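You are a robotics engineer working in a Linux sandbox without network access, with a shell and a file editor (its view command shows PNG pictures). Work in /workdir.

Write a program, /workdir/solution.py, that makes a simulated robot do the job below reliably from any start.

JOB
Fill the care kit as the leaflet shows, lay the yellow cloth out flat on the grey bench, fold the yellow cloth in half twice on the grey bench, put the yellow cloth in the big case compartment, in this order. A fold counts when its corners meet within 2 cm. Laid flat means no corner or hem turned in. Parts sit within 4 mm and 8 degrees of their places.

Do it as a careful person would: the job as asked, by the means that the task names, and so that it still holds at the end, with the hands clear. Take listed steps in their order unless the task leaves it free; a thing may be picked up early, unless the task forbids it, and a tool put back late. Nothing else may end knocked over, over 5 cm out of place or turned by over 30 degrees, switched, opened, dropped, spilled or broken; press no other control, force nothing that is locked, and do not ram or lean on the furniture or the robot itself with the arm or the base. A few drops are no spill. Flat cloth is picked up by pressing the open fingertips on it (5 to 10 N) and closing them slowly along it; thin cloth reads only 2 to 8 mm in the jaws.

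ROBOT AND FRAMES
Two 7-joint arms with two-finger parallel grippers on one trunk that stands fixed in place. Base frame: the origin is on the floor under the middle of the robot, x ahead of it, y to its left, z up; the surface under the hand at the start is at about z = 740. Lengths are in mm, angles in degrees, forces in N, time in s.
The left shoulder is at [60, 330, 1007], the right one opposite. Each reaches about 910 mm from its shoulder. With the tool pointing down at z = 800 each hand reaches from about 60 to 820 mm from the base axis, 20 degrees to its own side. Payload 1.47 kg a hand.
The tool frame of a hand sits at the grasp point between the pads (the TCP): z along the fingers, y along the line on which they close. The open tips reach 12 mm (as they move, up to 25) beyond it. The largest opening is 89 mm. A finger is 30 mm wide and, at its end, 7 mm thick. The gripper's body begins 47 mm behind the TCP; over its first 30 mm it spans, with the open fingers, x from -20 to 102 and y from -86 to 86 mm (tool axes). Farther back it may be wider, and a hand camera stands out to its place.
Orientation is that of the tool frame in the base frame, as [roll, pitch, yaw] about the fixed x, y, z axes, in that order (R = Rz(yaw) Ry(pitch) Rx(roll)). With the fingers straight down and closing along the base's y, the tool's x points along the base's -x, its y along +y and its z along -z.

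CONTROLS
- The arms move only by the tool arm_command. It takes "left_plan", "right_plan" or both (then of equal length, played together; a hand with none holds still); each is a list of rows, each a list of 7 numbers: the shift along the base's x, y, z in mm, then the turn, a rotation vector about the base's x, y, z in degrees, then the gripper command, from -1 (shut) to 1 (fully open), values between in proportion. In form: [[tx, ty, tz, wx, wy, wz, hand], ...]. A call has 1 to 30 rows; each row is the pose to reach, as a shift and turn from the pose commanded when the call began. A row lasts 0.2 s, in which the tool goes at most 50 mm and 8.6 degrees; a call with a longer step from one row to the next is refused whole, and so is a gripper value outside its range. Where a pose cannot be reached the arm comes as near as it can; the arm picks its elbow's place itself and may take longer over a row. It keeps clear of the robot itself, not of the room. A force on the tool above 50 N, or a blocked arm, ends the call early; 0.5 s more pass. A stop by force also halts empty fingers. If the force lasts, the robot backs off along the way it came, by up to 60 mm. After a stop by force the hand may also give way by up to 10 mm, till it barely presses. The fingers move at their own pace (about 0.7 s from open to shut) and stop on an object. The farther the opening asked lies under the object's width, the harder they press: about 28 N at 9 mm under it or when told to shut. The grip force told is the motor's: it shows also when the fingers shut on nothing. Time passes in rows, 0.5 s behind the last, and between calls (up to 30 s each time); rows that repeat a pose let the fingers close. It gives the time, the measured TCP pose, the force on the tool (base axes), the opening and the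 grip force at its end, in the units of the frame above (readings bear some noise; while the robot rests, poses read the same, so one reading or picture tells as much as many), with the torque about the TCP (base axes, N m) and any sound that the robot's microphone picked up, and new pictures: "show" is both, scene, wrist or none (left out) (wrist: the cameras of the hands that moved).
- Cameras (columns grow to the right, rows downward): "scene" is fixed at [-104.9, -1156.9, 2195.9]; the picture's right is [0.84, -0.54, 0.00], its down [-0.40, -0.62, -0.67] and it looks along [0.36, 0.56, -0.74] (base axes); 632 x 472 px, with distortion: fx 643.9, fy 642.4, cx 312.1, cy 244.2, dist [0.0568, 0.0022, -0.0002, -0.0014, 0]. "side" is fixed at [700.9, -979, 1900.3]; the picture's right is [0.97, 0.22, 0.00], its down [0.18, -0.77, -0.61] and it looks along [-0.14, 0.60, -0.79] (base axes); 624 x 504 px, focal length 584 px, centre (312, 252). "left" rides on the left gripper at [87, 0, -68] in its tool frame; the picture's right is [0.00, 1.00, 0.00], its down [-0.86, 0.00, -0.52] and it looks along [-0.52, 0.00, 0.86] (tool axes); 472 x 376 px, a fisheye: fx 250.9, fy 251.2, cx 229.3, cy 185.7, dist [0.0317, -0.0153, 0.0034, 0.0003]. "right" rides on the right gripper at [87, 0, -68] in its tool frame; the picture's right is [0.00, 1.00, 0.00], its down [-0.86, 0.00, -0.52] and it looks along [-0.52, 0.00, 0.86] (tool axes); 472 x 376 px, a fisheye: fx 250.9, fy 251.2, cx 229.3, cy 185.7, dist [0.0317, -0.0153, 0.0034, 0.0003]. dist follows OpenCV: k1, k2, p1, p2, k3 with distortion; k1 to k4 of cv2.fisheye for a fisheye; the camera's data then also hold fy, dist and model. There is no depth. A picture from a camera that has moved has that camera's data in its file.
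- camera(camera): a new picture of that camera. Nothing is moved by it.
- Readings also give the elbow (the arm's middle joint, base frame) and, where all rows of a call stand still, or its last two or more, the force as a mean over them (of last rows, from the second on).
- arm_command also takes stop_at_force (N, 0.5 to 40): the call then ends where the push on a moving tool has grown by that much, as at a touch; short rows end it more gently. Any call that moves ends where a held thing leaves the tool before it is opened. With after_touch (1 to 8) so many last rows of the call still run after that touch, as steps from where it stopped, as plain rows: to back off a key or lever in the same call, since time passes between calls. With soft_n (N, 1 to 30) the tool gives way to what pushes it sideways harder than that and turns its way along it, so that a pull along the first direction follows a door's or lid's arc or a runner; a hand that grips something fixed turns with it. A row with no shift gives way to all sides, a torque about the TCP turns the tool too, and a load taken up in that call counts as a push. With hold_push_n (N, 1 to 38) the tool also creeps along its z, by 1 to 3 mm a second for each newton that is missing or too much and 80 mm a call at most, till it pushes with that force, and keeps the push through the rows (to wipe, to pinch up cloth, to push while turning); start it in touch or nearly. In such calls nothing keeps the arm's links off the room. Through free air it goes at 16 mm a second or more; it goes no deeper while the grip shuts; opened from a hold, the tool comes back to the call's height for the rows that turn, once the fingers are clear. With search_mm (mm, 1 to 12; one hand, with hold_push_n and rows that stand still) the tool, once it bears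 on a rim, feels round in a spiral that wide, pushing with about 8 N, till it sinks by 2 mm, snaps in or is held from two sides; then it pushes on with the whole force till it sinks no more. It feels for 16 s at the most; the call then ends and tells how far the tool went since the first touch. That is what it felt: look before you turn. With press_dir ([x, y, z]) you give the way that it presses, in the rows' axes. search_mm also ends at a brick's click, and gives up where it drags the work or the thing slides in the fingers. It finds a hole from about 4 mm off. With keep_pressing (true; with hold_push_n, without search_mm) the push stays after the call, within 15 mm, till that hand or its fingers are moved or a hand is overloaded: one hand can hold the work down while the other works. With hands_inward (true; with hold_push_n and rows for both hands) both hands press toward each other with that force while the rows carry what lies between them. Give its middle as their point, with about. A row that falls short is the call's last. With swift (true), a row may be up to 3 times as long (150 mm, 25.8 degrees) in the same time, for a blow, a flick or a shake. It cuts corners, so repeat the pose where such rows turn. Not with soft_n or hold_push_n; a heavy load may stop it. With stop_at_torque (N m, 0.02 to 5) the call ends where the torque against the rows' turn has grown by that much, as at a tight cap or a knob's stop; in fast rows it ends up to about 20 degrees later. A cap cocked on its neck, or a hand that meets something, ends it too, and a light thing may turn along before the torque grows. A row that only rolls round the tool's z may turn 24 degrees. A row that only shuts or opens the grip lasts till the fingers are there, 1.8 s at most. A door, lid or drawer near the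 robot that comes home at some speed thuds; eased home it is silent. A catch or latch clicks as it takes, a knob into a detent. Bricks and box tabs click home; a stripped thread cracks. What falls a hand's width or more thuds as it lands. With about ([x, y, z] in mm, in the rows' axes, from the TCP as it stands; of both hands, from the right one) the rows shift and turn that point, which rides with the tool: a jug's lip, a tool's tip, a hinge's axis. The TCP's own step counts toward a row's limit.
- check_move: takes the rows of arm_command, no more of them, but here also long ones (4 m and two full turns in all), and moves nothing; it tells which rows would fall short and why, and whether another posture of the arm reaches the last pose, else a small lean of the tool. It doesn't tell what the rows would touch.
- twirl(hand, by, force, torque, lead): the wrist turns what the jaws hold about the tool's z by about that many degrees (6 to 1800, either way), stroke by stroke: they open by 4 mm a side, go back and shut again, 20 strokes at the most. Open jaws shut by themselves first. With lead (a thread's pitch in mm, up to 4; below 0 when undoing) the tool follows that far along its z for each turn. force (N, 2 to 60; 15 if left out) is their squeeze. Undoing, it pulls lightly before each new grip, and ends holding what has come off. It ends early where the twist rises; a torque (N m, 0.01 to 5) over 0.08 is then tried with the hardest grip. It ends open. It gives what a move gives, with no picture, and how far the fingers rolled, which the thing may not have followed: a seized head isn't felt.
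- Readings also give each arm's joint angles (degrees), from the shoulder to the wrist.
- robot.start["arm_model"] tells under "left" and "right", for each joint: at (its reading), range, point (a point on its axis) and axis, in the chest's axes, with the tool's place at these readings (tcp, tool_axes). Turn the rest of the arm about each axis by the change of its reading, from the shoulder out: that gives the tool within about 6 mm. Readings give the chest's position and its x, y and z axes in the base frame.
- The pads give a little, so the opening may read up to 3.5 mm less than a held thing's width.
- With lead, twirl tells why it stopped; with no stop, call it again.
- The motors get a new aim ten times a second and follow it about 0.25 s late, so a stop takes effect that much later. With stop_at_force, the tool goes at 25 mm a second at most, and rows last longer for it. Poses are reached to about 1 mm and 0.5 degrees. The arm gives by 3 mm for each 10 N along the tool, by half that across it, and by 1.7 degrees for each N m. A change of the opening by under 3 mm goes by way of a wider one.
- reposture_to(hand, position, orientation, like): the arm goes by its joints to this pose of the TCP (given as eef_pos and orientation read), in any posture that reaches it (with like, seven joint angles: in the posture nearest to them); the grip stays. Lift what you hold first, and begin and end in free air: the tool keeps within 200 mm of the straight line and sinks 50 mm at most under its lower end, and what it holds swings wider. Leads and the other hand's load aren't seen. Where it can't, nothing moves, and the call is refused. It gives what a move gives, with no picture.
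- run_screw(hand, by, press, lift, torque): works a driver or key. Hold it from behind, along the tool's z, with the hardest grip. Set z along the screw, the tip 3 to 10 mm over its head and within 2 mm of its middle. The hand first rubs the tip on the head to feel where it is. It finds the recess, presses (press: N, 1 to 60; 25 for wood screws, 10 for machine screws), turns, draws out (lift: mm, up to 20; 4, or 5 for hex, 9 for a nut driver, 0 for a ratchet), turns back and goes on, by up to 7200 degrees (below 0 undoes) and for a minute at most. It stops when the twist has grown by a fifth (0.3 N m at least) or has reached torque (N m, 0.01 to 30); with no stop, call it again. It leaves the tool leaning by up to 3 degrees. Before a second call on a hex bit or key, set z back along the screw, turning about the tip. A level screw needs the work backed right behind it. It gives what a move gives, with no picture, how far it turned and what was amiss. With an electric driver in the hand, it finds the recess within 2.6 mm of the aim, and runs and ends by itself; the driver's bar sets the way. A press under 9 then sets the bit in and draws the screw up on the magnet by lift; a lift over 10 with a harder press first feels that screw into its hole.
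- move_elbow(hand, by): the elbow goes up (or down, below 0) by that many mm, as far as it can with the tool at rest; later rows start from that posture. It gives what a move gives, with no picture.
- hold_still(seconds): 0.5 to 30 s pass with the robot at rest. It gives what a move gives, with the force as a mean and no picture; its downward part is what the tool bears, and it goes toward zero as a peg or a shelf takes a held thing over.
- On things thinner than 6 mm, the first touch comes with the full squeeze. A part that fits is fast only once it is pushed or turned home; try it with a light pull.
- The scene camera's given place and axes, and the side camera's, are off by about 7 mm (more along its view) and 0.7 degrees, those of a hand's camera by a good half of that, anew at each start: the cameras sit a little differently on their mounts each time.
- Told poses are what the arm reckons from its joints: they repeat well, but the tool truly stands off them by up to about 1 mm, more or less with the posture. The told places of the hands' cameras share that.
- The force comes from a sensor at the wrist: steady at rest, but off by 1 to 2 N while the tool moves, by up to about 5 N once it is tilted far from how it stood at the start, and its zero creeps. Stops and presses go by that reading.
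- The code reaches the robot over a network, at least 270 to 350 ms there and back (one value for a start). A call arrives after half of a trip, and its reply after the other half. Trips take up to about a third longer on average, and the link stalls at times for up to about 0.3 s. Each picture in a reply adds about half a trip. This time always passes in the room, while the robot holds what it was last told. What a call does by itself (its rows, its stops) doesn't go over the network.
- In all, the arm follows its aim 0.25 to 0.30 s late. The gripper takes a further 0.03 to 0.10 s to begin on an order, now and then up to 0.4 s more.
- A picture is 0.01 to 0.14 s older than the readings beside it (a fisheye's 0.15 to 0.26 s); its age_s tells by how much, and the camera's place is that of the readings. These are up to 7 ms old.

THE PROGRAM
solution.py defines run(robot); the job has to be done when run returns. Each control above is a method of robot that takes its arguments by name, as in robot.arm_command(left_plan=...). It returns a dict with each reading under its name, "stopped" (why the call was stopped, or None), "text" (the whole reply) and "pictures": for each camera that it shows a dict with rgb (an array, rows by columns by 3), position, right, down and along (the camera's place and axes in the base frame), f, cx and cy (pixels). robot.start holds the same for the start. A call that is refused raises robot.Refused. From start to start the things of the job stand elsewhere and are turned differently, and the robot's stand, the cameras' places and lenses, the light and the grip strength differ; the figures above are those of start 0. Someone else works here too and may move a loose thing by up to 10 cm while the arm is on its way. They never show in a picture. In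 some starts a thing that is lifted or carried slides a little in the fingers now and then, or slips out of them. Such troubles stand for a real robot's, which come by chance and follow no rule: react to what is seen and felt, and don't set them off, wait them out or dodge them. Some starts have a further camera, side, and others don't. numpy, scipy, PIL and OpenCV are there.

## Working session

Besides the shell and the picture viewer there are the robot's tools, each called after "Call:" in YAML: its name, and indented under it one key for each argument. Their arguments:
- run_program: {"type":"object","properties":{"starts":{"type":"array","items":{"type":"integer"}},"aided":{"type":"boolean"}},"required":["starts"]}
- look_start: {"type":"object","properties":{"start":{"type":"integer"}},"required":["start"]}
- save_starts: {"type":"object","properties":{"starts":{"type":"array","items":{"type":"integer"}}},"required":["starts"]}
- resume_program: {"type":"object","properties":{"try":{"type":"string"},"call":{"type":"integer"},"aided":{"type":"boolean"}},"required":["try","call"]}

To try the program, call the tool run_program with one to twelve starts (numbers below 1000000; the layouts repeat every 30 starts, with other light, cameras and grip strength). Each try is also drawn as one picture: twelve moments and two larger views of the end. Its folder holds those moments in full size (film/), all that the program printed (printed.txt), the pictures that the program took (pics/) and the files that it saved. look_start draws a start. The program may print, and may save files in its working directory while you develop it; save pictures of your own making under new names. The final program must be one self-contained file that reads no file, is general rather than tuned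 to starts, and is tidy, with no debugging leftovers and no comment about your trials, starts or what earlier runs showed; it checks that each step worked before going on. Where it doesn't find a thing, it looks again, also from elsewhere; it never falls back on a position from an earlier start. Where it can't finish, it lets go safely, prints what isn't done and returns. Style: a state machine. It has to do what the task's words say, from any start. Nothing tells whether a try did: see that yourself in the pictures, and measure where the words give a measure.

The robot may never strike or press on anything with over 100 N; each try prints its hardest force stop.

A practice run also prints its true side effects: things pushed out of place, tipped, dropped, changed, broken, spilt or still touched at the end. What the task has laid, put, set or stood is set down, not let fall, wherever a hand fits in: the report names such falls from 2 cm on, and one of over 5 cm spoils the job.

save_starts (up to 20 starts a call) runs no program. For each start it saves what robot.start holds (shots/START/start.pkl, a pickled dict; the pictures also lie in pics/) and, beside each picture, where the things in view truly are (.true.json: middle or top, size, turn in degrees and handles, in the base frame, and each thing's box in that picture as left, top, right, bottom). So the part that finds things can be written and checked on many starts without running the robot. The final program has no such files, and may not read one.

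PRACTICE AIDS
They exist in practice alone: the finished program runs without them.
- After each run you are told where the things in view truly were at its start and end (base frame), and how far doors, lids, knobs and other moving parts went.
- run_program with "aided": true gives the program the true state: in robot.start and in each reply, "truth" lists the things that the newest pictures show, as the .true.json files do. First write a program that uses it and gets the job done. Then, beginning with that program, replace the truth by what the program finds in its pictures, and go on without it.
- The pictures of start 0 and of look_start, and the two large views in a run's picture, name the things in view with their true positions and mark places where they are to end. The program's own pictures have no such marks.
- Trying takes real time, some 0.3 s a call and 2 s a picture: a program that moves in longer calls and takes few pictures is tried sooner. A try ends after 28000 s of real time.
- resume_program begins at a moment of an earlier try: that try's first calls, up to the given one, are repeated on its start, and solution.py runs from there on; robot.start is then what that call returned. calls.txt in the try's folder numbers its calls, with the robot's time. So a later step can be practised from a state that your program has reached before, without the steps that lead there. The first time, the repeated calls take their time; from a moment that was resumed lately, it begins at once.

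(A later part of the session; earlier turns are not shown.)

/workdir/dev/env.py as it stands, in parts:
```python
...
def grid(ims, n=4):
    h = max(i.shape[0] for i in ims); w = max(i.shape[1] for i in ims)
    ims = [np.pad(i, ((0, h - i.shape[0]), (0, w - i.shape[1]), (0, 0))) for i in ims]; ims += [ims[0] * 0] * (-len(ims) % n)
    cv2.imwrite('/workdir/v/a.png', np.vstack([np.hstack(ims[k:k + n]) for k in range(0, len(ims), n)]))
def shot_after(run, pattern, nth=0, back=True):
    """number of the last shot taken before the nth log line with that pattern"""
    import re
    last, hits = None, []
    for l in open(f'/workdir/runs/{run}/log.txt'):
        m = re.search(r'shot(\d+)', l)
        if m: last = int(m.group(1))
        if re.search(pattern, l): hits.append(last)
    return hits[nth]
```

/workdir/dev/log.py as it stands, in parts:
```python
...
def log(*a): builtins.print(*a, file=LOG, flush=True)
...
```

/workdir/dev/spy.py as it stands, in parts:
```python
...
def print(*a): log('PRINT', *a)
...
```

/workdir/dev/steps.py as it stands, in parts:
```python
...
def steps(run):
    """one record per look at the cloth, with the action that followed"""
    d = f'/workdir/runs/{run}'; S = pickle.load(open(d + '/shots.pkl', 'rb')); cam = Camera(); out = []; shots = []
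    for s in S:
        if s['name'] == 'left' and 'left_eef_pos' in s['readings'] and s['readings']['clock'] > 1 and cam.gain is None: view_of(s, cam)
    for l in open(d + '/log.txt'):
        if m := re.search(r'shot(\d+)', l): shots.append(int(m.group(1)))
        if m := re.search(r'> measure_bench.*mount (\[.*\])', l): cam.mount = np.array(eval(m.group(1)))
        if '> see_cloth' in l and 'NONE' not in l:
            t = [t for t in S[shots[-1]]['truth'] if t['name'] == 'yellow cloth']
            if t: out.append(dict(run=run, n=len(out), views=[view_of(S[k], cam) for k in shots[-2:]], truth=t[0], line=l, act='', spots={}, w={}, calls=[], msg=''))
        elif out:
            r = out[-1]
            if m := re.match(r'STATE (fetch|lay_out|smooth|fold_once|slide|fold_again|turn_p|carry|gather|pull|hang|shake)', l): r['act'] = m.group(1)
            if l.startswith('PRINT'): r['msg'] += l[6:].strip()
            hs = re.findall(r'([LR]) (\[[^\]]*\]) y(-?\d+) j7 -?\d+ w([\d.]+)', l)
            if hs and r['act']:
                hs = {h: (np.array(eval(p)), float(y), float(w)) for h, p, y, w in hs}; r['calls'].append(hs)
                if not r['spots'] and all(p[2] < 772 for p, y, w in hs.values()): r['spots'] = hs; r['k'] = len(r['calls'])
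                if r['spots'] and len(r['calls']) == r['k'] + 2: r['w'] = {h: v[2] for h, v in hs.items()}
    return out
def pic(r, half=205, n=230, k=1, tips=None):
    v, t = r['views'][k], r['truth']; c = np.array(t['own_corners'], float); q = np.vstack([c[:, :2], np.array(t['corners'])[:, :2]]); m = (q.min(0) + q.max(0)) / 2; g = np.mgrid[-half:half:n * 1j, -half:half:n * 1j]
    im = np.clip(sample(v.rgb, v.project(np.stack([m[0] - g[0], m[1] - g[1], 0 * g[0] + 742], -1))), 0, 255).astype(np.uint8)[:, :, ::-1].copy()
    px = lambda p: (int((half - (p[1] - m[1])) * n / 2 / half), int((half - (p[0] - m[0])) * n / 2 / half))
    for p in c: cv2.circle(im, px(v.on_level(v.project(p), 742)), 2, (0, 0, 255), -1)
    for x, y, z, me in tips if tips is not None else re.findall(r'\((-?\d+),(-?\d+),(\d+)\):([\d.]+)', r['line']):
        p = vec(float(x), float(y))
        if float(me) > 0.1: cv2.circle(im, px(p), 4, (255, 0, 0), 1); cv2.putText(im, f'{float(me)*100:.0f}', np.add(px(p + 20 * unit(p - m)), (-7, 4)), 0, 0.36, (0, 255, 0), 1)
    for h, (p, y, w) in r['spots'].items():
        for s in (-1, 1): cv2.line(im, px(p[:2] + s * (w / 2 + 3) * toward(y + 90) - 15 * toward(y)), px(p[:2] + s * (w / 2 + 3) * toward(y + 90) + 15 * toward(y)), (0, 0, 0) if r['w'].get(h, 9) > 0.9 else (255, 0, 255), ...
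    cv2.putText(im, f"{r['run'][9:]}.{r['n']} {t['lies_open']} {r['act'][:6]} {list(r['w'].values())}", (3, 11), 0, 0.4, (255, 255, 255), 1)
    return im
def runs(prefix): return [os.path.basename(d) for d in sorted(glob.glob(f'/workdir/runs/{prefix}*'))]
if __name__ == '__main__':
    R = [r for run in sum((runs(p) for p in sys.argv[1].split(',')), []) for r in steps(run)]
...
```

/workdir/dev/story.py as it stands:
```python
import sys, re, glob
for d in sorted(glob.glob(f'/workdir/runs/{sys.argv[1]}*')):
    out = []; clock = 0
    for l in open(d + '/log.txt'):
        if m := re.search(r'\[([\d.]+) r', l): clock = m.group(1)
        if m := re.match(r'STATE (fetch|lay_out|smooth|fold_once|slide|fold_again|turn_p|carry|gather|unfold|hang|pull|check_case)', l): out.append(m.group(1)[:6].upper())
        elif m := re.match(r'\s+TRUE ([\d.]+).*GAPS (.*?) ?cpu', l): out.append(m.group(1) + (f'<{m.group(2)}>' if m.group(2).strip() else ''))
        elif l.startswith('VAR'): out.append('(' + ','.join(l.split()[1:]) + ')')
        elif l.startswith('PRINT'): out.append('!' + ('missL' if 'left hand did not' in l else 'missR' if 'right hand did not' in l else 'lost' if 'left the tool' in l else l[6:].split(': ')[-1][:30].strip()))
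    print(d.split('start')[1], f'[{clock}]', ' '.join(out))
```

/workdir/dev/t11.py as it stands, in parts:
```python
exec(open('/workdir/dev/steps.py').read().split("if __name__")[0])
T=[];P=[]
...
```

Call:
run_program:
  starts: [0,2,3,5,6,8,10,13,14,18,21,25]
  aided: true

```text
start 0: the program ran to its end; ended at 623 s after 236 calls; force stops 0; side effects: care cloth is still touched; picture: runs/046_start0/film.png
truly, at the start (base frame, mm): wax tin middle [499.0, -196.0, 760.0], turned 71.0 degrees; round sponge middle [502.0, -603.0, 761.0], turned -96.0 degrees; oil bottle middle [573.0, -247.0, 790.0], turned 93.0 degrees; grease tub middle [509.0, -367.0, 770.0], turned 22.0 degrees; paint bottle middle [597.0, -495.0, 777.0], turned 13.0 degrees; saddle brush middle [669.0, -324.0, 756.0], turned -92.0 degrees; yellow cloth middle [426.0, 172.0, 757.0], its own corners [[300.0, 163.0, 742.0], [402.0, 167.0, 741.0], [568.0, 227.0, 741.0], [397.0, 110.0, 741.0]], 26% lying open; grey bench top [585.0, -200.0, 740.0], turned -90.0 degrees; big case compartment top [343.0, -337.0, 757.0], turned -90.0 degrees; care kit work board middle [415.0, -400.0, 746.0], turned -90.0 degrees; care kit case middle [343.0, -400.0, 767.0], turned -90.0 degrees
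truly, at the end (base frame, mm): wax tin middle [499.0, -196.0, 760.0], turned 71.0 degrees; round sponge middle [502.0, -603.0, 761.0], turned -96.0 degrees; oil bottle middle [573.0, -247.0, 790.0], turned 93.0 degrees; grease tub middle [509.0, -367.0, 770.0], turned 22.0 degrees; paint bottle middle [597.0, -495.0, 777.0], turned 13.0 degrees; saddle brush middle [669.0, -324.0, 756.0], turned -92.0 degrees; yellow cloth middle [442.0, 20.0, 742.0], its own corners [[585.0, -138.0, 742.0], [325.0, -122.0, 740.0], [340.0, 175.0, 740.0], [579.0, 162.0, 740.0]], 87% lying open; grey bench top [585.0, -200.0, 740.0], turned -90.0 degrees; big case compartment top [343.0, -337.0, 757.0], turned -90.0 degrees; care kit work board middle [415.0, -400.0, 746.0], turned -90.0 degrees; care kit case middle [343.0, -400.0, 767.0], turned -90.0 degrees

start 2: the program ran to its end; ended at 621 s after 250 calls; force stops 0; side effects: none; picture: runs/046_start2/film.png
truly, at the start (base frame, mm): wax tin middle [739.0, -155.0, 762.0], turned -131.0 degrees; round sponge middle [652.0, -281.0, 767.0], turned -105.0 degrees; oil bottle middle [670.0, -553.0, 778.0], turned -104.0 degrees; grease tub middle [712.0, -294.0, 770.0], turned 9.0 degrees; paint bottle middle [743.0, -492.0, 777.0], turned -168.0 degrees; saddle brush middle [729.0, -410.0, 768.0], turned 60.0 degrees; yellow cloth middle [667.0, 245.0, 756.0], its own corners [[567.0, 182.0, 741.0], [652.0, 223.0, 740.0], [778.0, 366.0, 741.0], [702.0, 161.0, 741.0]], 28% lying open; grey bench top [735.0, -150.0, 740.0], turned -90.0 degrees; big case compartment top [493.0, -287.0, 757.0], turned -90.0 degrees; care kit case middle [493.0, -350.0, 767.0], turned -90.0 degrees; care kit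 work board middle [565.0, -350.0, 746.0], turned -90.0 degrees; care kit leaflet middle [911.0, -353.0, 873.0], turned -89.0 degrees
truly, at the end (base frame, mm): wax tin middle [739.0, -155.0, 762.0], turned -131.0 degrees; round sponge middle [652.0, -281.0, 767.0], turned -105.0 degrees; oil bottle middle [670.0, -553.0, 778.0], turned -104.0 degrees; grease tub middle [712.0, -294.0, 770.0], turned 9.0 degrees; paint bottle middle [743.0, -492.0, 777.0], turned -168.0 degrees; saddle brush middle [729.0, -410.0, 768.0], turned 60.0 degrees; yellow cloth middle [488.0, 60.0, 742.0], its own corners [[465.0, 200.0, 741.0], [644.0, 206.0, 742.0], [617.0, -97.0, 741.0], [332.0, -45.0, 743.0]], 77% lying open; grey bench top [735.0, -150.0, 740.0], turned -90.0 degrees; big case compartment top [493.0, -287.0, 757.0], turned -90.0 degrees; care kit work board middle [565.0, -350.0, 746.0], turned -90.0 degrees; care kit case middle [493.0, -350.0, 767.0], turned -90.0 degrees; care kit leaflet middle [911.0, -353.0, 873.0], turned -89.0 degrees

start 3: the program ran to its end; ended at 622 s after 257 calls; force stops 0; side effects: care cloth is still touched; picture: runs/046_start3/film.png
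truly, at the start (base frame, mm): wax tin middle [533.0, -95.0, 765.0], turned 174.0 degrees; round sponge middle [491.0, -457.0, 755.0], turned -22.0 degrees; oil bottle middle [550.0, -432.0, 790.0], turned 93.0 degrees; grease tub middle [639.0, -154.0, 758.0], turned -89.0 degrees; paint bottle middle [477.0, -335.0, 777.0], turned 71.0 degrees; saddle brush middle [576.0, -334.0, 768.0], turned 103.0 degrees; yellow cloth middle [539.0, 314.0, 758.0], its own corners [[412.0, 306.0, 742.0], [515.0, 314.0, 741.0], [658.0, 398.0, 741.0], [546.0, 247.0, 741.0]], 25% lying open; grey bench top [585.0, -50.0, 740.0], turned -90.0 degrees; big case compartment top [343.0, -187.0, 757.0], turned -90.0 degrees; care kit work board middle [415.0, -250.0, 746.0], turned -90.0 degrees; care kit case middle [343.0, -250.0, 767.0], turned -90.0 degrees; care kit leaflet middle [766.0, -254.0, 873.0], turned -94.0 degrees
truly, at the end (base frame, mm): wax tin middle [533.0, -95.0, 765.0], turned 174.0 degrees; round sponge middle [491.0, -457.0, 755.0], turned -22.0 degrees; oil bottle middle [550.0, -432.0, 790.0], turned 93.0 degrees; grease tub middle [639.0, -154.0, 758.0], turned -89.0 degrees; paint bottle middle [477.0, -335.0, 777.0], turned 71.0 degrees; saddle brush middle [576.0, -334.0, 768.0], turned 103.0 degrees; yellow cloth middle [430.0, 172.0, 741.0], its own corners [[345.0, 21.0, 741.0], [324.0, 329.0, 740.0], [576.0, 322.0, 743.0], [586.0, 15.0, 744.0]], 87% lying open; grey bench top [585.0, -50.0, 740.0], turned -90.0 degrees; big case compartment top [343.0, -187.0, 757.0], turned -90.0 degrees; care kit work board middle [415.0, -250.0, 746.0], turned -90.0 degrees; care kit leaflet middle [766.0, -254.0, 873.0], turned -94.0 degrees; care kit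 case middle [343.0, -250.0, 767.0], turned -90.0 degrees

start 5: the program ran to its end; ended at 621 s after 252 calls; force stops 0; side effects: care cloth is still touched; picture: runs/046_start5/film.png
truly, at the start (base frame, mm): wax tin middle [540.0, -28.0, 753.0], turned -110.0 degrees; round sponge middle [612.0, -126.0, 762.0], turned 171.0 degrees; oil bottle middle [548.0, -485.0, 778.0], turned 65.0 degrees; grease tub middle [508.0, -368.0, 770.0], turned -171.0 degrees; paint bottle middle [474.0, -457.0, 765.0], turned 141.0 degrees; saddle brush middle [532.0, -237.0, 768.0], turned 177.0 degrees; yellow cloth middle [500.0, 364.0, 757.0], its own corners [[380.0, 367.0, 741.0], [478.0, 355.0, 741.0], [642.0, 427.0, 741.0], [497.0, 283.0, 740.0]], 27% lying open; grey bench top [585.0, -50.0, 740.0], turned -90.0 degrees; big case compartment top [343.0, -187.0, 757.0], turned -90.0 degrees; care kit work board middle [415.0, -250.0, 746.0], turned -90.0 degrees; care kit case middle [343.0, -250.0, 767.0], turned -90.0 degrees; care kit leaflet middle [769.0, -227.0, 873.0], turned -86.0 degrees
truly, at the end (base frame, mm): wax tin middle [546.0, -38.0, 753.0], turned -122.0 degrees; round sponge middle [612.0, -126.0, 762.0], turned 171.0 degrees; oil bottle middle [548.0, -485.0, 778.0], turned 65.0 degrees; grease tub middle [508.0, -368.0, 770.0], turned -171.0 degrees; paint bottle middle [474.0, -457.0, 765.0], turned 141.0 degrees; saddle brush middle [532.0, -237.0, 768.0], turned 177.0 degrees; yellow cloth middle [399.0, 162.0, 991.0], its own corners [[405.0, -4.0, 881.0], [401.0, 298.0, 869.0], [405.0, 327.0, 993.0], [411.0, 28.0, 1009.0]], 11% lying open; grey bench top [585.0, -50.0, 740.0], turned -90.0 degrees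; big case compartment top [343.0, -187.0, 757.0], turned -90.0 degrees; care kit work board middle [415.0, -250.0, 746.0], turned -90.0 degrees

start 6: the program ran to its end; ended at 625 s after 234 calls; force stops 0; side effects: none; picture: runs/046_start6/film.png
truly, at the start (base frame, mm): wax tin middle [528.0, -167.0, 765.0], turned 108.0 degrees; round sponge middle [522.0, -251.0, 767.0], turned -178.0 degrees; oil bottle middle [486.0, -462.0, 790.0], turned 59.0 degrees; grease tub middle [581.0, -248.0, 770.0], turned 63.0 degrees; paint bottle middle [591.0, -313.0, 777.0], turned -32.0 degrees; saddle brush middle [577.0, -424.0, 768.0], turned -14.0 degrees; yellow cloth middle [458.0, 273.0, 758.0], its own corners [[339.0, 258.0, 741.0], [446.0, 262.0, 741.0], [582.0, 349.0, 741.0], [474.0, 198.0, 741.0]], 24% lying open; grey bench top [585.0, -150.0, 740.0], turned -90.0 degrees; big case compartment top [343.0, -287.0, 757.0], turned -90.0 degrees; care kit work board middle [415.0, -350.0, 746.0], turned -90.0 degrees; care kit case middle [343.0, -350.0, 767.0], turned -90.0 degrees
truly, at the end (base frame, mm): wax tin middle [528.0, -167.0, 765.0], turned 108.0 degrees; round sponge middle [522.0, -251.0, 767.0], turned -178.0 degrees; oil bottle middle [486.0, -462.0, 790.0], turned 59.0 degrees; grease tub middle [581.0, -248.0, 770.0], turned 63.0 degrees; paint bottle middle [591.0, -313.0, 777.0], turned -32.0 degrees; saddle brush middle [577.0, -424.0, 768.0], turned -14.0 degrees; yellow cloth middle [437.0, 37.0, 744.0], its own corners [[340.0, 182.0, 741.0], [589.0, 173.0, 741.0], [562.0, -124.0, 741.0], [319.0, -31.0, 741.0]], 77% lying open; grey bench top [585.0, -150.0, 740.0], turned -90.0 degrees; big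 case compartment top [343.0, -287.0, 757.0], turned -90.0 degrees; care kit work board middle [415.0, -350.0, 746.0], turned -90.0 degrees; care kit case middle [343.0, -350.0, 767.0], turned -90.0 degrees

start 8: the program ran to its end; ended at 623 s after 258 calls; force stops 0; side effects: none; picture: runs/046_start8/film.png
truly, at the start (base frame, mm): wax tin middle [686.0, -68.0, 765.0], turned -92.0 degrees; round sponge middle [600.0, -298.0, 767.0], turned 11.0 degrees; oil bottle middle [624.0, -371.0, 790.0], turned 21.0 degrees; grease tub middle [631.0, 6.0, 763.0], turned -131.0 degrees; paint bottle middle [706.0, -410.0, 765.0], turned 83.0 degrees; saddle brush middle [673.0, -200.0, 768.0], turned -90.0 degrees; yellow cloth middle [552.0, 353.0, 755.0], its own corners [[439.0, 361.0, 741.0], [529.0, 346.0, 741.0], [670.0, 416.0, 741.0], [541.0, 265.0, 741.0]], 26% lying open; grey bench top [685.0, 0.0, 740.0], turned -90.0 degrees; big case compartment top [443.0, -137.0, 757.0], turned -90.0 degrees
truly, at the end (base frame, mm): wax tin middle [686.0, -68.0, 765.0], turned -92.0 degrees; round sponge middle [600.0, -298.0, 767.0], turned 11.0 degrees; oil bottle middle [624.0, -371.0, 790.0], turned 21.0 degrees; grease tub middle [631.0, 6.0, 763.0], turned -131.0 degrees; paint bottle middle [706.0, -410.0, 765.0], turned 83.0 degrees; saddle brush middle [673.0, -200.0, 768.0], turned -90.0 degrees; yellow cloth middle [445.0, -119.0, 760.0], its own corners [[518.0, -41.0, 765.0], [481.0, -81.0, 762.0], [519.0, -52.0, 758.0], [520.0, -46.0, 764.0]], 26% lying open; grey bench top [685.0, 0.0, 740.0], turned -90.0 degrees; big case compartment top [443.0, -137.0, 757.0], turned -90.0 degrees; care kit case middle [443.0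, -200.0, 767.0], turned -90.0 degrees; care kit work board middle [515.0, -200.0, 746.0], turned -90.0 degrees

start 10: the program ran to its end; ended at 621 s after 258 calls; force stops 0; side effects: care cloth is still touched; picture: runs/046_start10/film.png
truly, at the start (base frame, mm): wax tin middle [615.0, -125.0, 765.0], turned -90.0 degrees; round sponge middle [606.0, -307.0, 767.0], turned -127.0 degrees; oil bottle middle [698.0, -165.0, 790.0], turned -48.0 degrees; grease tub middle [649.0, -45.0, 758.0], turned -24.0 degrees; paint bottle middle [615.0, -400.0, 777.0], turned 165.0 degrees; saddle brush middle [673.0, -250.0, 768.0], turned -90.0 degrees; yellow cloth middle [592.0, 375.0, 759.0], its own corners [[476.0, 339.0, 741.0], [569.0, 355.0, 741.0], [711.0, 487.0, 743.0], [573.0, 340.0, 752.0]], 22% lying open; grey bench top [685.0, -50.0, 740.0], turned -90.0 degrees; big case compartment top [443.0, -187.0, 757.0], turned -90.0 degrees; care kit case middle [443.0, -250.0, 767.0], turned -90.0 degrees
truly, at the end (base frame, mm): wax tin middle [615.0, -125.0, 765.0], turned -90.0 degrees; round sponge middle [606.0, -307.0, 767.0], turned -127.0 degrees; oil bottle middle [698.0, -165.0, 790.0], turned -48.0 degrees; grease tub middle [649.0, -45.0, 758.0], turned -24.0 degrees; paint bottle middle [615.0, -400.0, 777.0], turned 165.0 degrees; saddle brush middle [673.0, -250.0, 768.0], turned -90.0 degrees; yellow cloth middle [504.0, 134.0, 743.0], its own corners [[374.0, 22.0, 741.0], [663.0, 1.0, 742.0], [650.0, 303.0, 741.0], [354.0, 272.0, 741.0]], 89% lying open; grey bench top [685.0, -50.0, 740.0], turned -90.0 degrees; big case compartment top [443.0, -187.0, 757.0], turned -90.0 degrees; care kit work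 board middle [515.0, -250.0, 746.0], turned -90.0 degrees; care kit case middle [443.0, -250.0, 767.0], turned -90.0 degrees

start 13: the program ran to its end; ended at 620 s after 248 calls; force stops 0; side effects: none; picture: runs/046_start13/film.png
truly, at the start (base frame, mm): wax tin middle [580.0, -214.0, 765.0], turned -155.0 degrees; round sponge middle [579.0, -560.0, 755.0], turned -27.0 degrees; oil bottle middle [540.0, -455.0, 790.0], turned -54.0 degrees; grease tub middle [501.0, -306.0, 770.0], turned 134.0 degrees; paint bottle middle [626.0, -478.0, 752.0], turned 88.0 degrees; saddle brush middle [578.0, -323.0, 768.0], turned -78.0 degrees; yellow cloth middle [520.0, 283.0, 762.0], its own corners [[404.0, 265.0, 741.0], [515.0, 280.0, 740.0], [612.0, 372.0, 741.0], [484.0, 254.0, 788.0]], 21% lying open; grey bench top [585.0, -150.0, 740.0], turned -90.0 degrees; big case compartment top [343.0, -287.0, 757.0], turned -90.0 degrees; care kit work board middle [415.0, -350.0, 746.0], turned -90.0 degrees; care kit leaflet middle [766.0, -364.0, 873.0], turned -87.0 degrees; care kit case middle [343.0, -350.0, 767.0], turned -90.0 degrees
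truly, at the end (base frame, mm): wax tin middle [580.0, -214.0, 765.0], turned -155.0 degrees; round sponge middle [579.0, -560.0, 755.0], turned -27.0 degrees; oil bottle middle [540.0, -455.0, 790.0], turned -54.0 degrees; grease tub middle [501.0, -306.0, 770.0], turned 134.0 degrees; paint bottle middle [626.0, -478.0, 752.0], turned 88.0 degrees; saddle brush middle [578.0, -323.0, 768.0], turned -78.0 degrees; yellow cloth middle [443.0, 74.0, 741.0], its own corners [[540.0, 225.0, 742.0], [543.0, -82.0, 741.0], [300.0, -75.0, 741.0], [293.0, 231.0, 741.0]], 86% lying open; grey bench top [585.0, -150.0, 740.0], turned -90.0 degrees; big case compartment top [343.0, -287.0, 757.0], turned -90.0 degrees; care kit work board middle [415.0, -350.0, 746.0], turned -90.0 degrees; care kit leaflet middle [766.0, -364.0, 873.0], turned -87.0 degrees; care kit case middle [343.0, -350.0, 767.0], turned -90.0 degrees

start 14: the program ran to its end; ended at 622 s after 252 calls; force stops 0; side effects: none; picture: runs/046_start14/film.png
truly, at the start (base frame, mm): wax tin middle [556.0, -84.0, 753.0], turned -60.0 degrees; round sponge middle [505.0, -260.0, 767.0], turned -90.0 degrees; oil bottle middle [544.0, -516.0, 778.0], turned 144.0 degrees; grease tub middle [581.0, -246.0, 770.0], turned 42.0 degrees; paint bottle middle [596.0, -518.0, 765.0], turned -32.0 degrees; saddle brush middle [563.0, -356.0, 768.0], turned 104.0 degrees; yellow cloth middle [493.0, 317.0, 758.0], its own corners [[370.0, 306.0, 741.0], [480.0, 315.0, 740.0], [590.0, 396.0, 741.0], [469.0, 352.0, 753.0]], 24% lying open; grey bench top [585.0, -100.0, 740.0], turned -90.0 degrees; big case compartment top [343.0, -237.0, 757.0], turned -90.0 degrees; care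 kit case middle [343.0, -300.0, 767.0], turned -90.0 degrees; care kit work board middle [415.0, -300.0, 746.0], turned -90.0 degrees; care kit leaflet middle [765.0, -281.0, 873.0], turned -100.0 degrees
truly, at the end (base frame, mm): wax tin middle [556.0, -84.0, 753.0], turned -60.0 degrees; round sponge middle [505.0, -260.0, 767.0], turned -90.0 degrees; oil bottle middle [544.0, -516.0, 778.0], turned 144.0 degrees; grease tub middle [581.0, -246.0, 770.0], turned 42.0 degrees; paint bottle middle [596.0, -518.0, 765.0], turned -32.0 degrees; saddle brush middle [563.0, -356.0, 768.0], turned 104.0 degrees; yellow cloth middle [442.0, 115.0, 742.0], its own corners [[336.0, 248.0, 741.0], [337.0, -23.0, 741.0], [586.0, -50.0, 741.0], [582.0, 217.0, 740.0]], 79% lying open; grey bench top [585.0, -100.0, 740.0], turned -90.0 degrees; big case compartment top [343.0, -237.0, 757.0], turned -90.0 degrees; care kit leaflet middle [765.0, -281.0, 873.0], turned -100.0 degrees; care kit work board middle [415.0, -300.0, 746.0], turned -90.0 degrees; care kit case middle [343.0, -300.0, 767.0], turned -90.0 degrees

start 18: the program ran to its end; ended at 621 s after 264 calls; force stops 0; side effects: care cloth is still touched; picture: runs/046_start18/film.png
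truly, at the start (base frame, mm): wax tin middle [565.0, -125.0, 765.0], turned -90.0 degrees; round sponge middle [577.0, -224.0, 767.0], turned 101.0 degrees; oil bottle middle [634.0, -204.0, 790.0], turned 20.0 degrees; grease tub middle [609.0, -473.0, 758.0], turned -83.0 degrees; paint bottle middle [594.0, -21.0, 752.0], turned -3.0 degrees; saddle brush middle [572.0, -315.0, 768.0], turned -180.0 degrees; yellow cloth middle [480.0, 348.0, 760.0], its own corners [[379.0, 286.0, 741.0], [464.0, 339.0, 741.0], [580.0, 461.0, 741.0], [465.0, 305.0, 760.0]], 23% lying open; grey bench top [635.0, -50.0, 740.0], turned -90.0 degrees; big case compartment top [393.0, -187.0, 757.0], turned -90.0 degrees
truly, at the end (base frame, mm): wax tin middle [565.0, -125.0, 765.0], turned -90.0 degrees; round sponge middle [577.0, -224.0, 767.0], turned 101.0 degrees; oil bottle middle [634.0, -204.0, 790.0], turned 20.0 degrees; grease tub middle [609.0, -473.0, 758.0], turned -83.0 degrees; paint bottle middle [595.0, -34.0, 752.0], turned -5.0 degrees; saddle brush middle [572.0, -315.0, 768.0], turned -180.0 degrees; yellow cloth middle [480.0, 171.0, 742.0], its own corners [[610.0, 4.0, 748.0], [423.0, 27.0, 742.0], [402.0, 339.0, 741.0], [629.0, 317.0, 747.0]], 79% lying open; grey bench top [635.0, -50.0, 740.0], turned -90.0 degrees; big case compartment top [393.0, -187.0, 757.0], turned -90.0 degrees; care kit work board middle [465.0, -250.0, 746.0], turned -90.0 degrees; care kit case middle [393.0, -250.0, 767.0], turned -90.0 degrees

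start 21: the program ran to its end; ended at 573 s after 230 calls; force stops 0; side effects: none; picture: runs/046_start21/film.png
truly, at the start (base frame, mm): wax tin middle [565.0, -175.0, 765.0], turned -90.0 degrees; round sponge middle [544.0, -83.0, 755.0], turned 103.0 degrees; oil bottle middle [633.0, -537.0, 755.0], turned -174.0 degrees; grease tub middle [542.0, -468.0, 770.0], turned 81.0 degrees; paint bottle middle [630.0, -166.0, 777.0], turned -107.0 degrees; saddle brush middle [577.0, -234.0, 768.0], turned 179.0 degrees; yellow cloth middle [513.0, 282.0, 760.0], its own corners [[418.0, 224.0, 741.0], [502.0, 265.0, 740.0], [571.0, 411.0, 741.0], [509.0, 238.0, 750.0]], 18% lying open; grey bench top [635.0, -100.0, 740.0], turned -90.0 degrees; big case compartment top [393.0, -237.0, 757.0], turned -90.0 degrees; care kit case middle [393.0, -300.0, 767.0], turned -90.0 degrees; care kit work board middle [465.0, -300.0, 746.0], turned -90.0 degrees
truly, at the end (base frame, mm): wax tin middle [565.0, -175.0, 765.0], turned -90.0 degrees; round sponge middle [544.0, -83.0, 755.0], turned 103.0 degrees; oil bottle middle [633.0, -537.0, 755.0], turned -174.0 degrees; grease tub middle [542.0, -468.0, 770.0], turned 81.0 degrees; paint bottle middle [630.0, -166.0, 777.0], turned -107.0 degrees; saddle brush middle [577.0, -234.0, 768.0], turned 179.0 degrees; yellow cloth middle [396.0, -224.0, 760.0], its own corners [[471.0, -160.0, 758.0], [473.0, -151.0, 761.0], [467.0, -140.0, 758.0], [475.0, -162.0, 758.0]], 26% lying open; grey bench top [635.0, -100.0, 740.0], turned -90.0 degrees; big case compartment top [393.0, -237.0, 757.0], turned -90.0 degrees; care kit work board middle [465.0, -300.0, 746.0], turned -90.0 degrees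; care kit case middle [393.0, -300.0, 767.0], turned -90.0 degrees; care kit leaflet middle [832.0, -316.0, 873.0], turned -89.0 degrees

start 25: the program ran to its end; ended at 351 s after 134 calls; force stops 0; side effects: none; picture: runs/046_start25/film.png
truly, at the start (base frame, mm): wax tin middle [499.0, -96.0, 765.0], turned -166.0 degrees; round sponge middle [505.0, -210.0, 767.0], turned -90.0 degrees; oil bottle middle [576.0, -479.0, 778.0], turned -178.0 degrees; grease tub middle [585.0, -157.0, 770.0], turned 63.0 degrees; paint bottle middle [506.0, -463.0, 752.0], turned 174.0 degrees; saddle brush middle [621.0, -265.0, 756.0], turned -85.0 degrees; yellow cloth middle [459.0, 304.0, 759.0], its own corners [[354.0, 242.0, 741.0], [439.0, 294.0, 741.0], [529.0, 440.0, 741.0], [490.0, 216.0, 741.0]], 29% lying open; grey bench top [585.0, -50.0, 740.0], turned -90.0 degrees; big case compartment top [343.0, -187.0, 757.0], turned -90.0 degrees; care kit work board middle [415.0, -250.0, 746.0], turned -90.0 degrees; care kit case middle [343.0, -250.0, 767.0], turned -90.0 degrees; care kit leaflet middle [758.0, -267.0, 873.0], turned -92.0 degrees
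truly, at the end (base frame, mm): wax tin middle [499.0, -96.0, 765.0], turned -166.0 degrees; round sponge middle [505.0, -210.0, 767.0], turned -90.0 degrees; oil bottle middle [576.0, -479.0, 778.0], turned -178.0 degrees; grease tub middle [585.0, -157.0, 770.0], turned 63.0 degrees; paint bottle middle [506.0, -463.0, 752.0], turned 174.0 degrees; saddle brush middle [621.0, -265.0, 756.0], turned -85.0 degrees; yellow cloth middle [346.0, -173.0, 761.0], its own corners [[421.0, -103.0, 758.0], [410.0, -89.0, 759.0], [417.0, -92.0, 761.0], [422.0, -110.0, 758.0]], 26% lying open; grey bench top [585.0, -50.0, 740.0], turned -90.0 degrees; big case compartment top [343.0, -187.0, 757.0], turned -90.0 degrees; care kit work board middle [415.0, -250.0, 746.0], turned -90.0 degrees; care kit case middle [343.0, -250.0, 767.0], turned -90.0 degrees; care kit leaflet middle [758.0, -267.0, 873.0], turned -92.0 degrees
```

```bash
cd /workdir && python3 dev/story.py 046
```

```text
0 [618.5] 0.26<13:57> FETCH 0.5 LAY_OU (Sh,257,250/264/15/18>250/266/14/20) 0.88 LAY_OU (Fy,276,13/15/269/249>10/14/268/251) 0.9 SMOOTH 0.86 SMOOTH 0.88 LAY_OU (Fy,245,270/7/15/254>271/11/15/254) 0.87 SMOOTH 0.85 SMOOTH 0.79 LAY_OU (Sh,261,16/249/264/14>16/261/263/13) 0.91 SMOOTH 0.94 SMOOTH 0.93 SMOOTH 0.95 SMOOTH 0.94 LAY_OU (Sy,279,261/15/16/257>262/16/15/258) !CRASH Traceback (most recent c
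10 [617.8] 0.22<13:19> FETCH 0.25 LAY_OU (Sy,348,44/199/11/157>44/203/10/158) 0.46<13:47> FETCH 0.44<13:45> LAY_OU (Sh,255,254/14/0/-13>258/13/0/-13) 0.52<13:33> LAY_OU (Fh,262,261/13/-6/-12>261/12/-6/-13) 0.53<13:31> LAY_OU (Fh,257,7/9/264/-22>5/10/264/-25) 0.5<13:30> LAY_OU (Sh,255,15/15/247/-10>14/14/247/-10) 0.47<13:58> LAY_OU !missR 0.47 FETCH 0.45 LAY_OU (Sh,208,276/22/-33/205>274/20/-33/199) 0.73 LAY_OU (Sy,229,25/272/247/11>28/267/246/11) 0.89 SMOOTH 0.89 SMOOTH !CRASH Traceback (most recent c
13 [619.0] 0.21 LAY_OU (Fy,312,52/103/21/120>57/109/22/128) 0.36 LAY_OU (Fh,244,14/91/246/13>13/90/250/13) 0.57<01:53> LAY_OU (Sy,286,264/11/44/229>267/12/43/228) 0.85 LAY_OU (Sh,273,17/18/266/262>18/19/269/263) 0.92 SMOOTH 0.87 SMOOTH 0.95 SMOOTH 0.9 SMOOTH 0.95 LAY_OU (Fy,272,268/268/14/15>268/269/14/15) 0.93 SMOOTH 0.88 SMOOTH 0.93 LAY_OU (Sh,279,14/14/266/262>14/14/265/261) 0.88 SMOOTH 0.84 SMOOTH 0.86 LAY_OU !CRASH Traceback (most recent c
14 [619.8] 0.24<13:40> FETCH 0.24<13:16> LAY_OU (Fh,325,10/203/12/96>10/210/14/95) 0.47 LAY_OU (Fy,262,252/12/35/144>255/11/34/145) 0.62 LAY_OU (Sh,280,15/265/263/16>15/265/263/16) 0.89 SMOOTH 0.89 SMOOTH 0.84 LAY_OU (Fy,247,14/15/268/267>14/17/271/266) 0.85 SMOOTH 0.86 SMOOTH 0.87 LAY_OU (Fh,247,256/269/14/17>257/269/13/17) 0.9 SMOOTH 0.9 SMOOTH 0.9 LAY_OU (Fy,248,16/15/269/258>17/15/270/258) 0.82 SMOOTH 0.79 SMOOTH !CRASH Traceback (most recent c
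18 [616.3] 0.23<13:38> FETCH 0.27 LAY_OU (Sy,375,29/187/12/162>26/189/11/163) 0.43<13:25> GATHER FETCH 0.41<13:31> LAY_OU (Fh,284,-6/14/253/-35>-8/13/255/-37) 0.48<13:34> LAY_OU (Sh,258,-1/8/219/9>-1/8/222/9) 0.46<13:10> LAY_OU (Sh,275,-2/233/252/12>-3/234/250/12) 0.8 SMOOTH 0.97 SMOOTH 0.94 SMOOTH 0.94 LAY_OU (Fy,273,269/11/25/251>267/12/26/250) 0.9 LAY_OU (Sh,275,13/268/258/12>12/267/257/11) 0.83 SMOOTH 0.8 LAY_OU !missR 0.81 LAY_OU (Fy,287,235/41/23/236>235/42/27/252) !CRASH Traceback (most recent c
2 [619.3] 0.28 FETCH 0.62 LAY_OU (Fh,278,268/266/14/14>267/267/13/14) 0.92 SMOOTH 0.93 SMOOTH 0.89 LAY_OU (Fy,278,15/13/267/266>14/13/268/265) 0.88 SMOOTH 0.91 SMOOTH 0.86 LAY_OU (Sh,281,267/263/13/13>266/263/12/13) 0.92 SMOOTH 0.93 SMOOTH 0.91 LAY_OU (Fy,262,14/262/266/21>13/262/268/25) 0.9 SMOOTH 0.9 SMOOTH 0.89 LAY_OU (Sy,260,40/233/249/32>42/233/250/33) 0.81 SMOOTH 0.77 LAY_OU !CRASH Traceback (most recent c
21 [572.3] 0.18<13:29> LAY_OU (Fy,374,50/210/6/143>51/226/5/146) 0.61 LAY_OU (Fh,277,9/14/268/268>11/14/269/270) 0.88 SMOOTH 0.91 SMOOTH 0.88 LAY_OU (Fy,277,266/269/3/13>265/266/8/12) 0.96 SMOOTH 0.97 SMOOTH 0.99 SMOOTH 0.97 SMOOTH 0.99 (forced0) FOLD_O 0.52<03:1 12:3> SLIDE 0.51<03:0 12:2> SLIDE FOLD_A 0.26<03:1 12:13 01:15 23:28 02:27 13:15> TURN_P 0.26<03:1 12:15 01:13 23:26 02:26 13:13> TURN_P CARRY CHECK_ !The job is done. 0.26<03:4 12:12 01:9 23:23 02:20 13:11>
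25 [350.8] 0.29 FETCH 0.56 LAY_OU (Sh,276,266/264/13/13>266/264/12/14) 0.99 FOLD_O 0.51<03:8 12:6> SLIDE 0.5<03:7 12:8> SLIDE FOLD_A 0.26<03:7 12:11 01:27 23:23 02:18 13:32> TURN_P 0.25<03:7 12:12 01:27 23:21 02:16 13:31> TURN_P CARRY CHECK_ !The job is done. 0.26<03:7 12:7 01:17 23:18 02:12 13:24>
3 [619.1] 0.25 FETCH 0.61 LAY_OU (Fy,279,4/221/268/14>16/221/269/14) 0.87 SMOOTH 0.84 SMOOTH 0.89 SMOOTH 0.91 SMOOTH 0.92 LAY_OU (Sh,278,266/15/13/263>266/15/13/265) 0.92 LAY_OU (Sy,250,17/35/267/262>17/36/269/262) 0.89 SMOOTH 0.83 SMOOTH 0.84 LAY_OU (Sh,278,271/262/15/14>271/262/15/14) 0.85 SMOOTH 0.84 SMOOTH 0.95 SMOOTH 0.94 SMOOTH 0.96 LAY_OU (Sy,282,29/15/267/252>29/15/267/251) 0.88 SMOOTH !CRASH Traceback (most recent c
5 [619.3] 0.27 FETCH 0.38 LAY_OU (Sh,321,3/165/1/194>5/168/2/195) 0.47<13:50> LAY_OU (Fy,269,29/166/259/16>32/171/263/15) 0.67 LAY_OU (Fh,243,273/265/11/27>272/266/11/35) 0.88 SMOOTH 0.83 SMOOTH 0.84 LAY_OU (Fy,280,12/15/250/260>12/15/252/264) 0.89 SMOOTH 0.91 SMOOTH 0.87 LAY_OU (Sh,281,267/261/14/16>264/260/12/13) 0.91 SMOOTH 0.86 SMOOTH 0.88 LAY_OU (Fh,277,233/234/44/-9>232/234/43/-8) 0.8 SMOOTH 0.75 LAY_OU !CRASH Traceback (most recent c
6 [619.7] 0.24 LAY_OU (Sy,299,28/119/8/144>28/119/8/144) 0.45<13:55> LAY_OU (Sh,218,49/270/267/11>50/273/266/11) 0.85 SMOOTH 0.84 LAY_OU (Sh,272,260/252/18/14>263/252/17/14) 0.88 SMOOTH 0.86 LAY_OU (Sh,275,259/221/41/0>261/222/41/0) 0.83 LAY_OU !the left hand fell short 0.83 LAY_OU !missL 0.84 LAY_OU (Fh,268,234/178/38/40>235/173/39/42) 0.63 LAY_OU (Fh,274,203/190/17/17>204/191/17/17) 0.73 LAY_OU (Sy,192,13/258/273/22>13/250/270/33) 0.77 LAY_OU !CRASH Traceback (most recent c
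8 [618.6] 0.26 FETCH 0.51 LAY_OU !missR 0.55 LAY_OU (Fy,225,32/249/271/-14>32/247/272/-13) 0.9 SMOOTH 0.84 LAY_OU (Fh,281,266/15/13/267>265/13/12/267) 0.92 SMOOTH 0.89 SMOOTH 0.91 LAY_OU (Fy,278,3/252/266/13>7/252/268/14) 1.0 SMOOTH 0.95 SMOOTH 0.96 SMOOTH 0.99 (forced0) FOLD_O 0.49<01:47 23:9> SLIDE 0.5<01:58 23:9> SLIDE 0.5<23:9> SLIDE FOLD_A 0.26<03:10 12:50 01:56 23:8 02:17 13:55> TURN_P 0.25<03:11 12:50 01:56 23:6 02:16 13:55> TURN_P CARRY CHECK_ !CRASH Traceback (most recent c
```

```bash
cd /workdir && export OMP_NUM_THREADS=1 && python3 dev/steps.py 046_start0,046_start2,046_start14 "r['truth']['lies_open']>0.7 and r['run'] in ('046_start0','046_start2','046_start14')" 42 && python3 -c "
import cv2; print(cv2.imread('v/a.png').shape)"
```

```text
(1380, 1610, 3)
```

View /workdir/v/a.png

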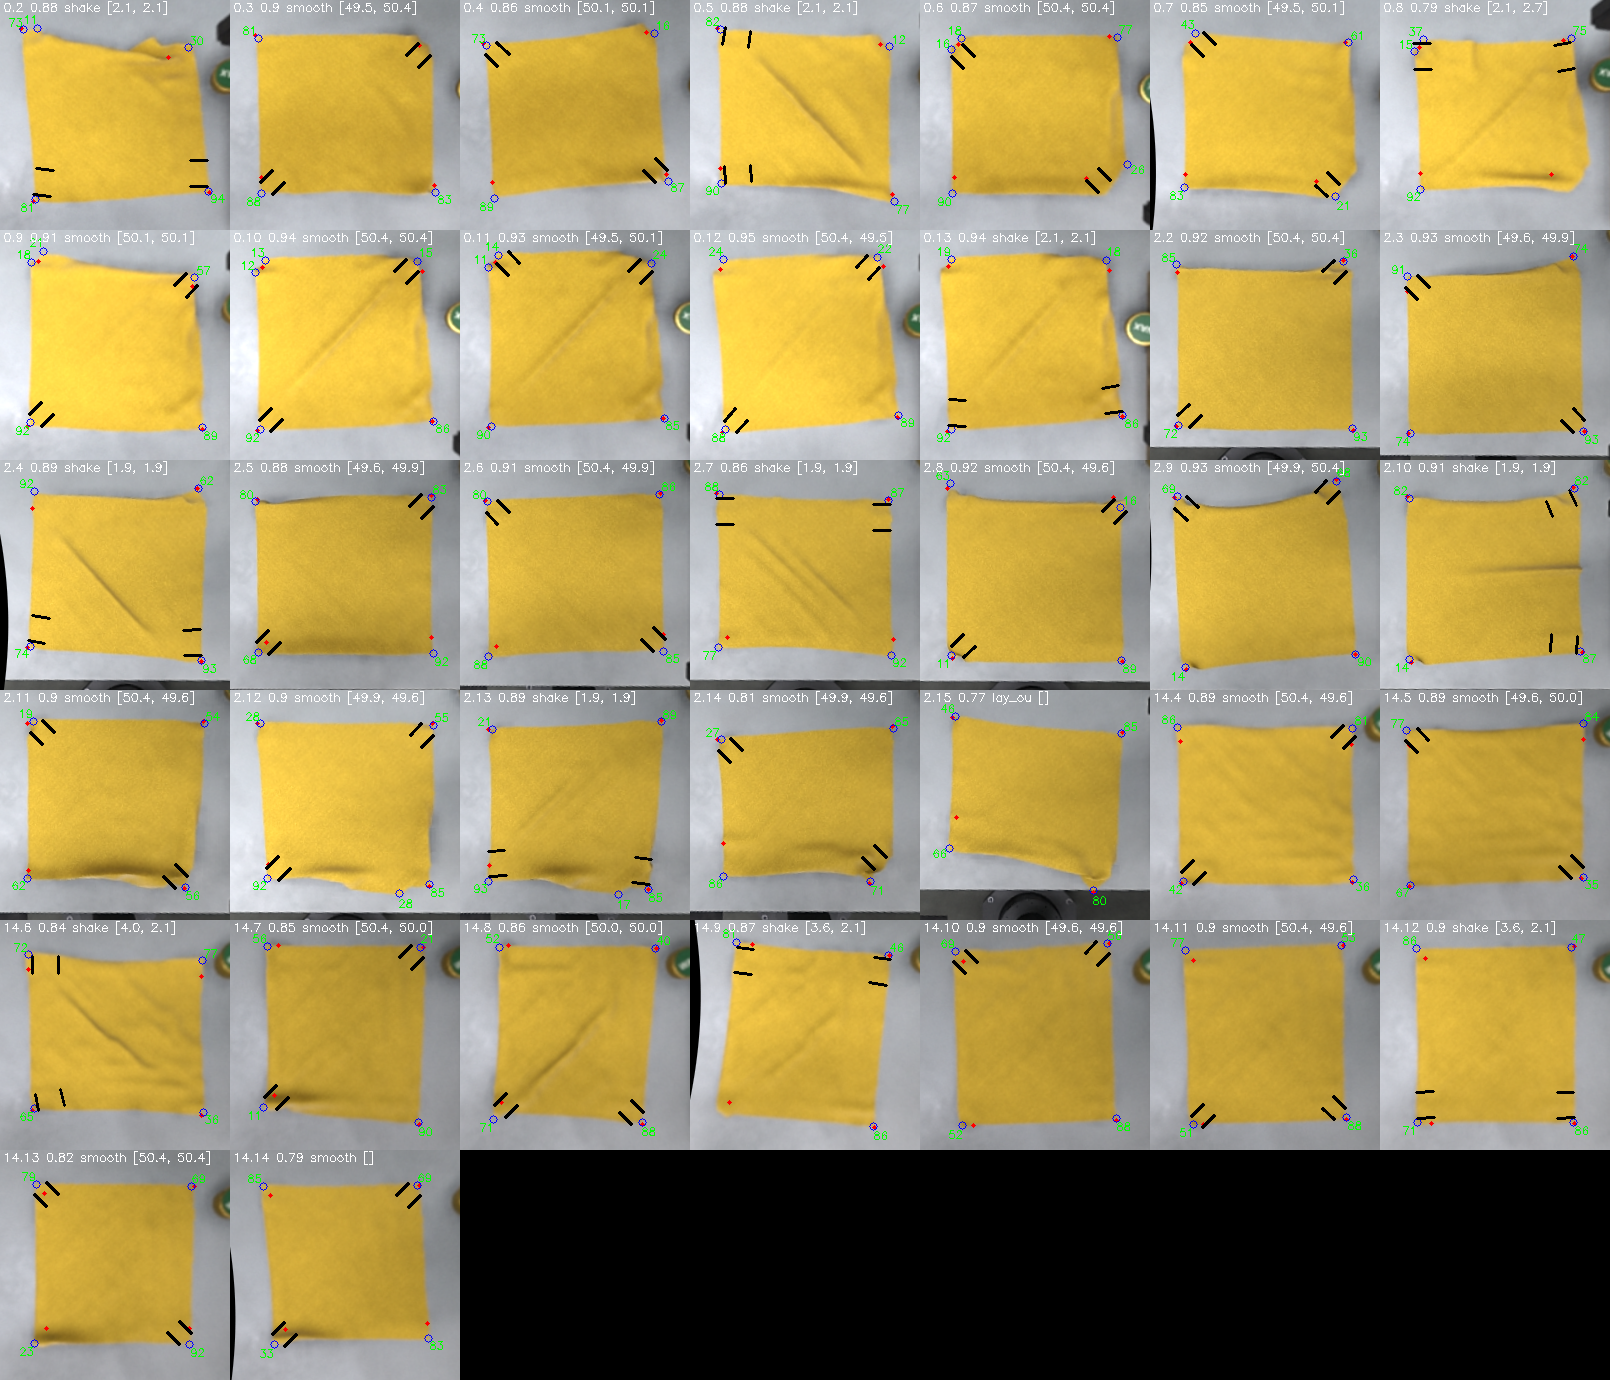

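```bash
cd /workdir && export OMP_NUM_THREADS=1 && cat > dev/t12.py <<'E'
exec(open('/workdir/dev/steps.py').read().split("if __name__")[0])
import sys
out=[]
for run in runs(sys.argv[1]):
    R=steps(run); L=open(f'/workdir/runs/{run}/log.txt').read().split('> see_cloth')
    L=[l for l in L[1:] if not l.startswith(' NONE')]
    for a,b,l in zip(R,R[1:],L):
        m=re.search(r'VAR ([FS][hy]) (\d+) (\S+)>(\S+)',l)
        if m and b['truth']['lies_open']>0.78:
            im=pic(dict(b,spots={},w={},act=''),half=190,n=200,tips=[])
            c=np.array(b['truth']['own_corners'])
            cv2.putText(im,f"{m.group(1)} {m.group(2)} {m.group(4)}",(3,195),0,0.4,(255,255,255),1)
            out.append((m.group(1)[1],im))
for k in 'hy':
    grid([im for t,im in out if t==k],8); os.rename('/workdir/v/a.png',f'/workdir/v/{k}.png')
E
python3 dev/t12.py 046
```

```text
(no output)
```

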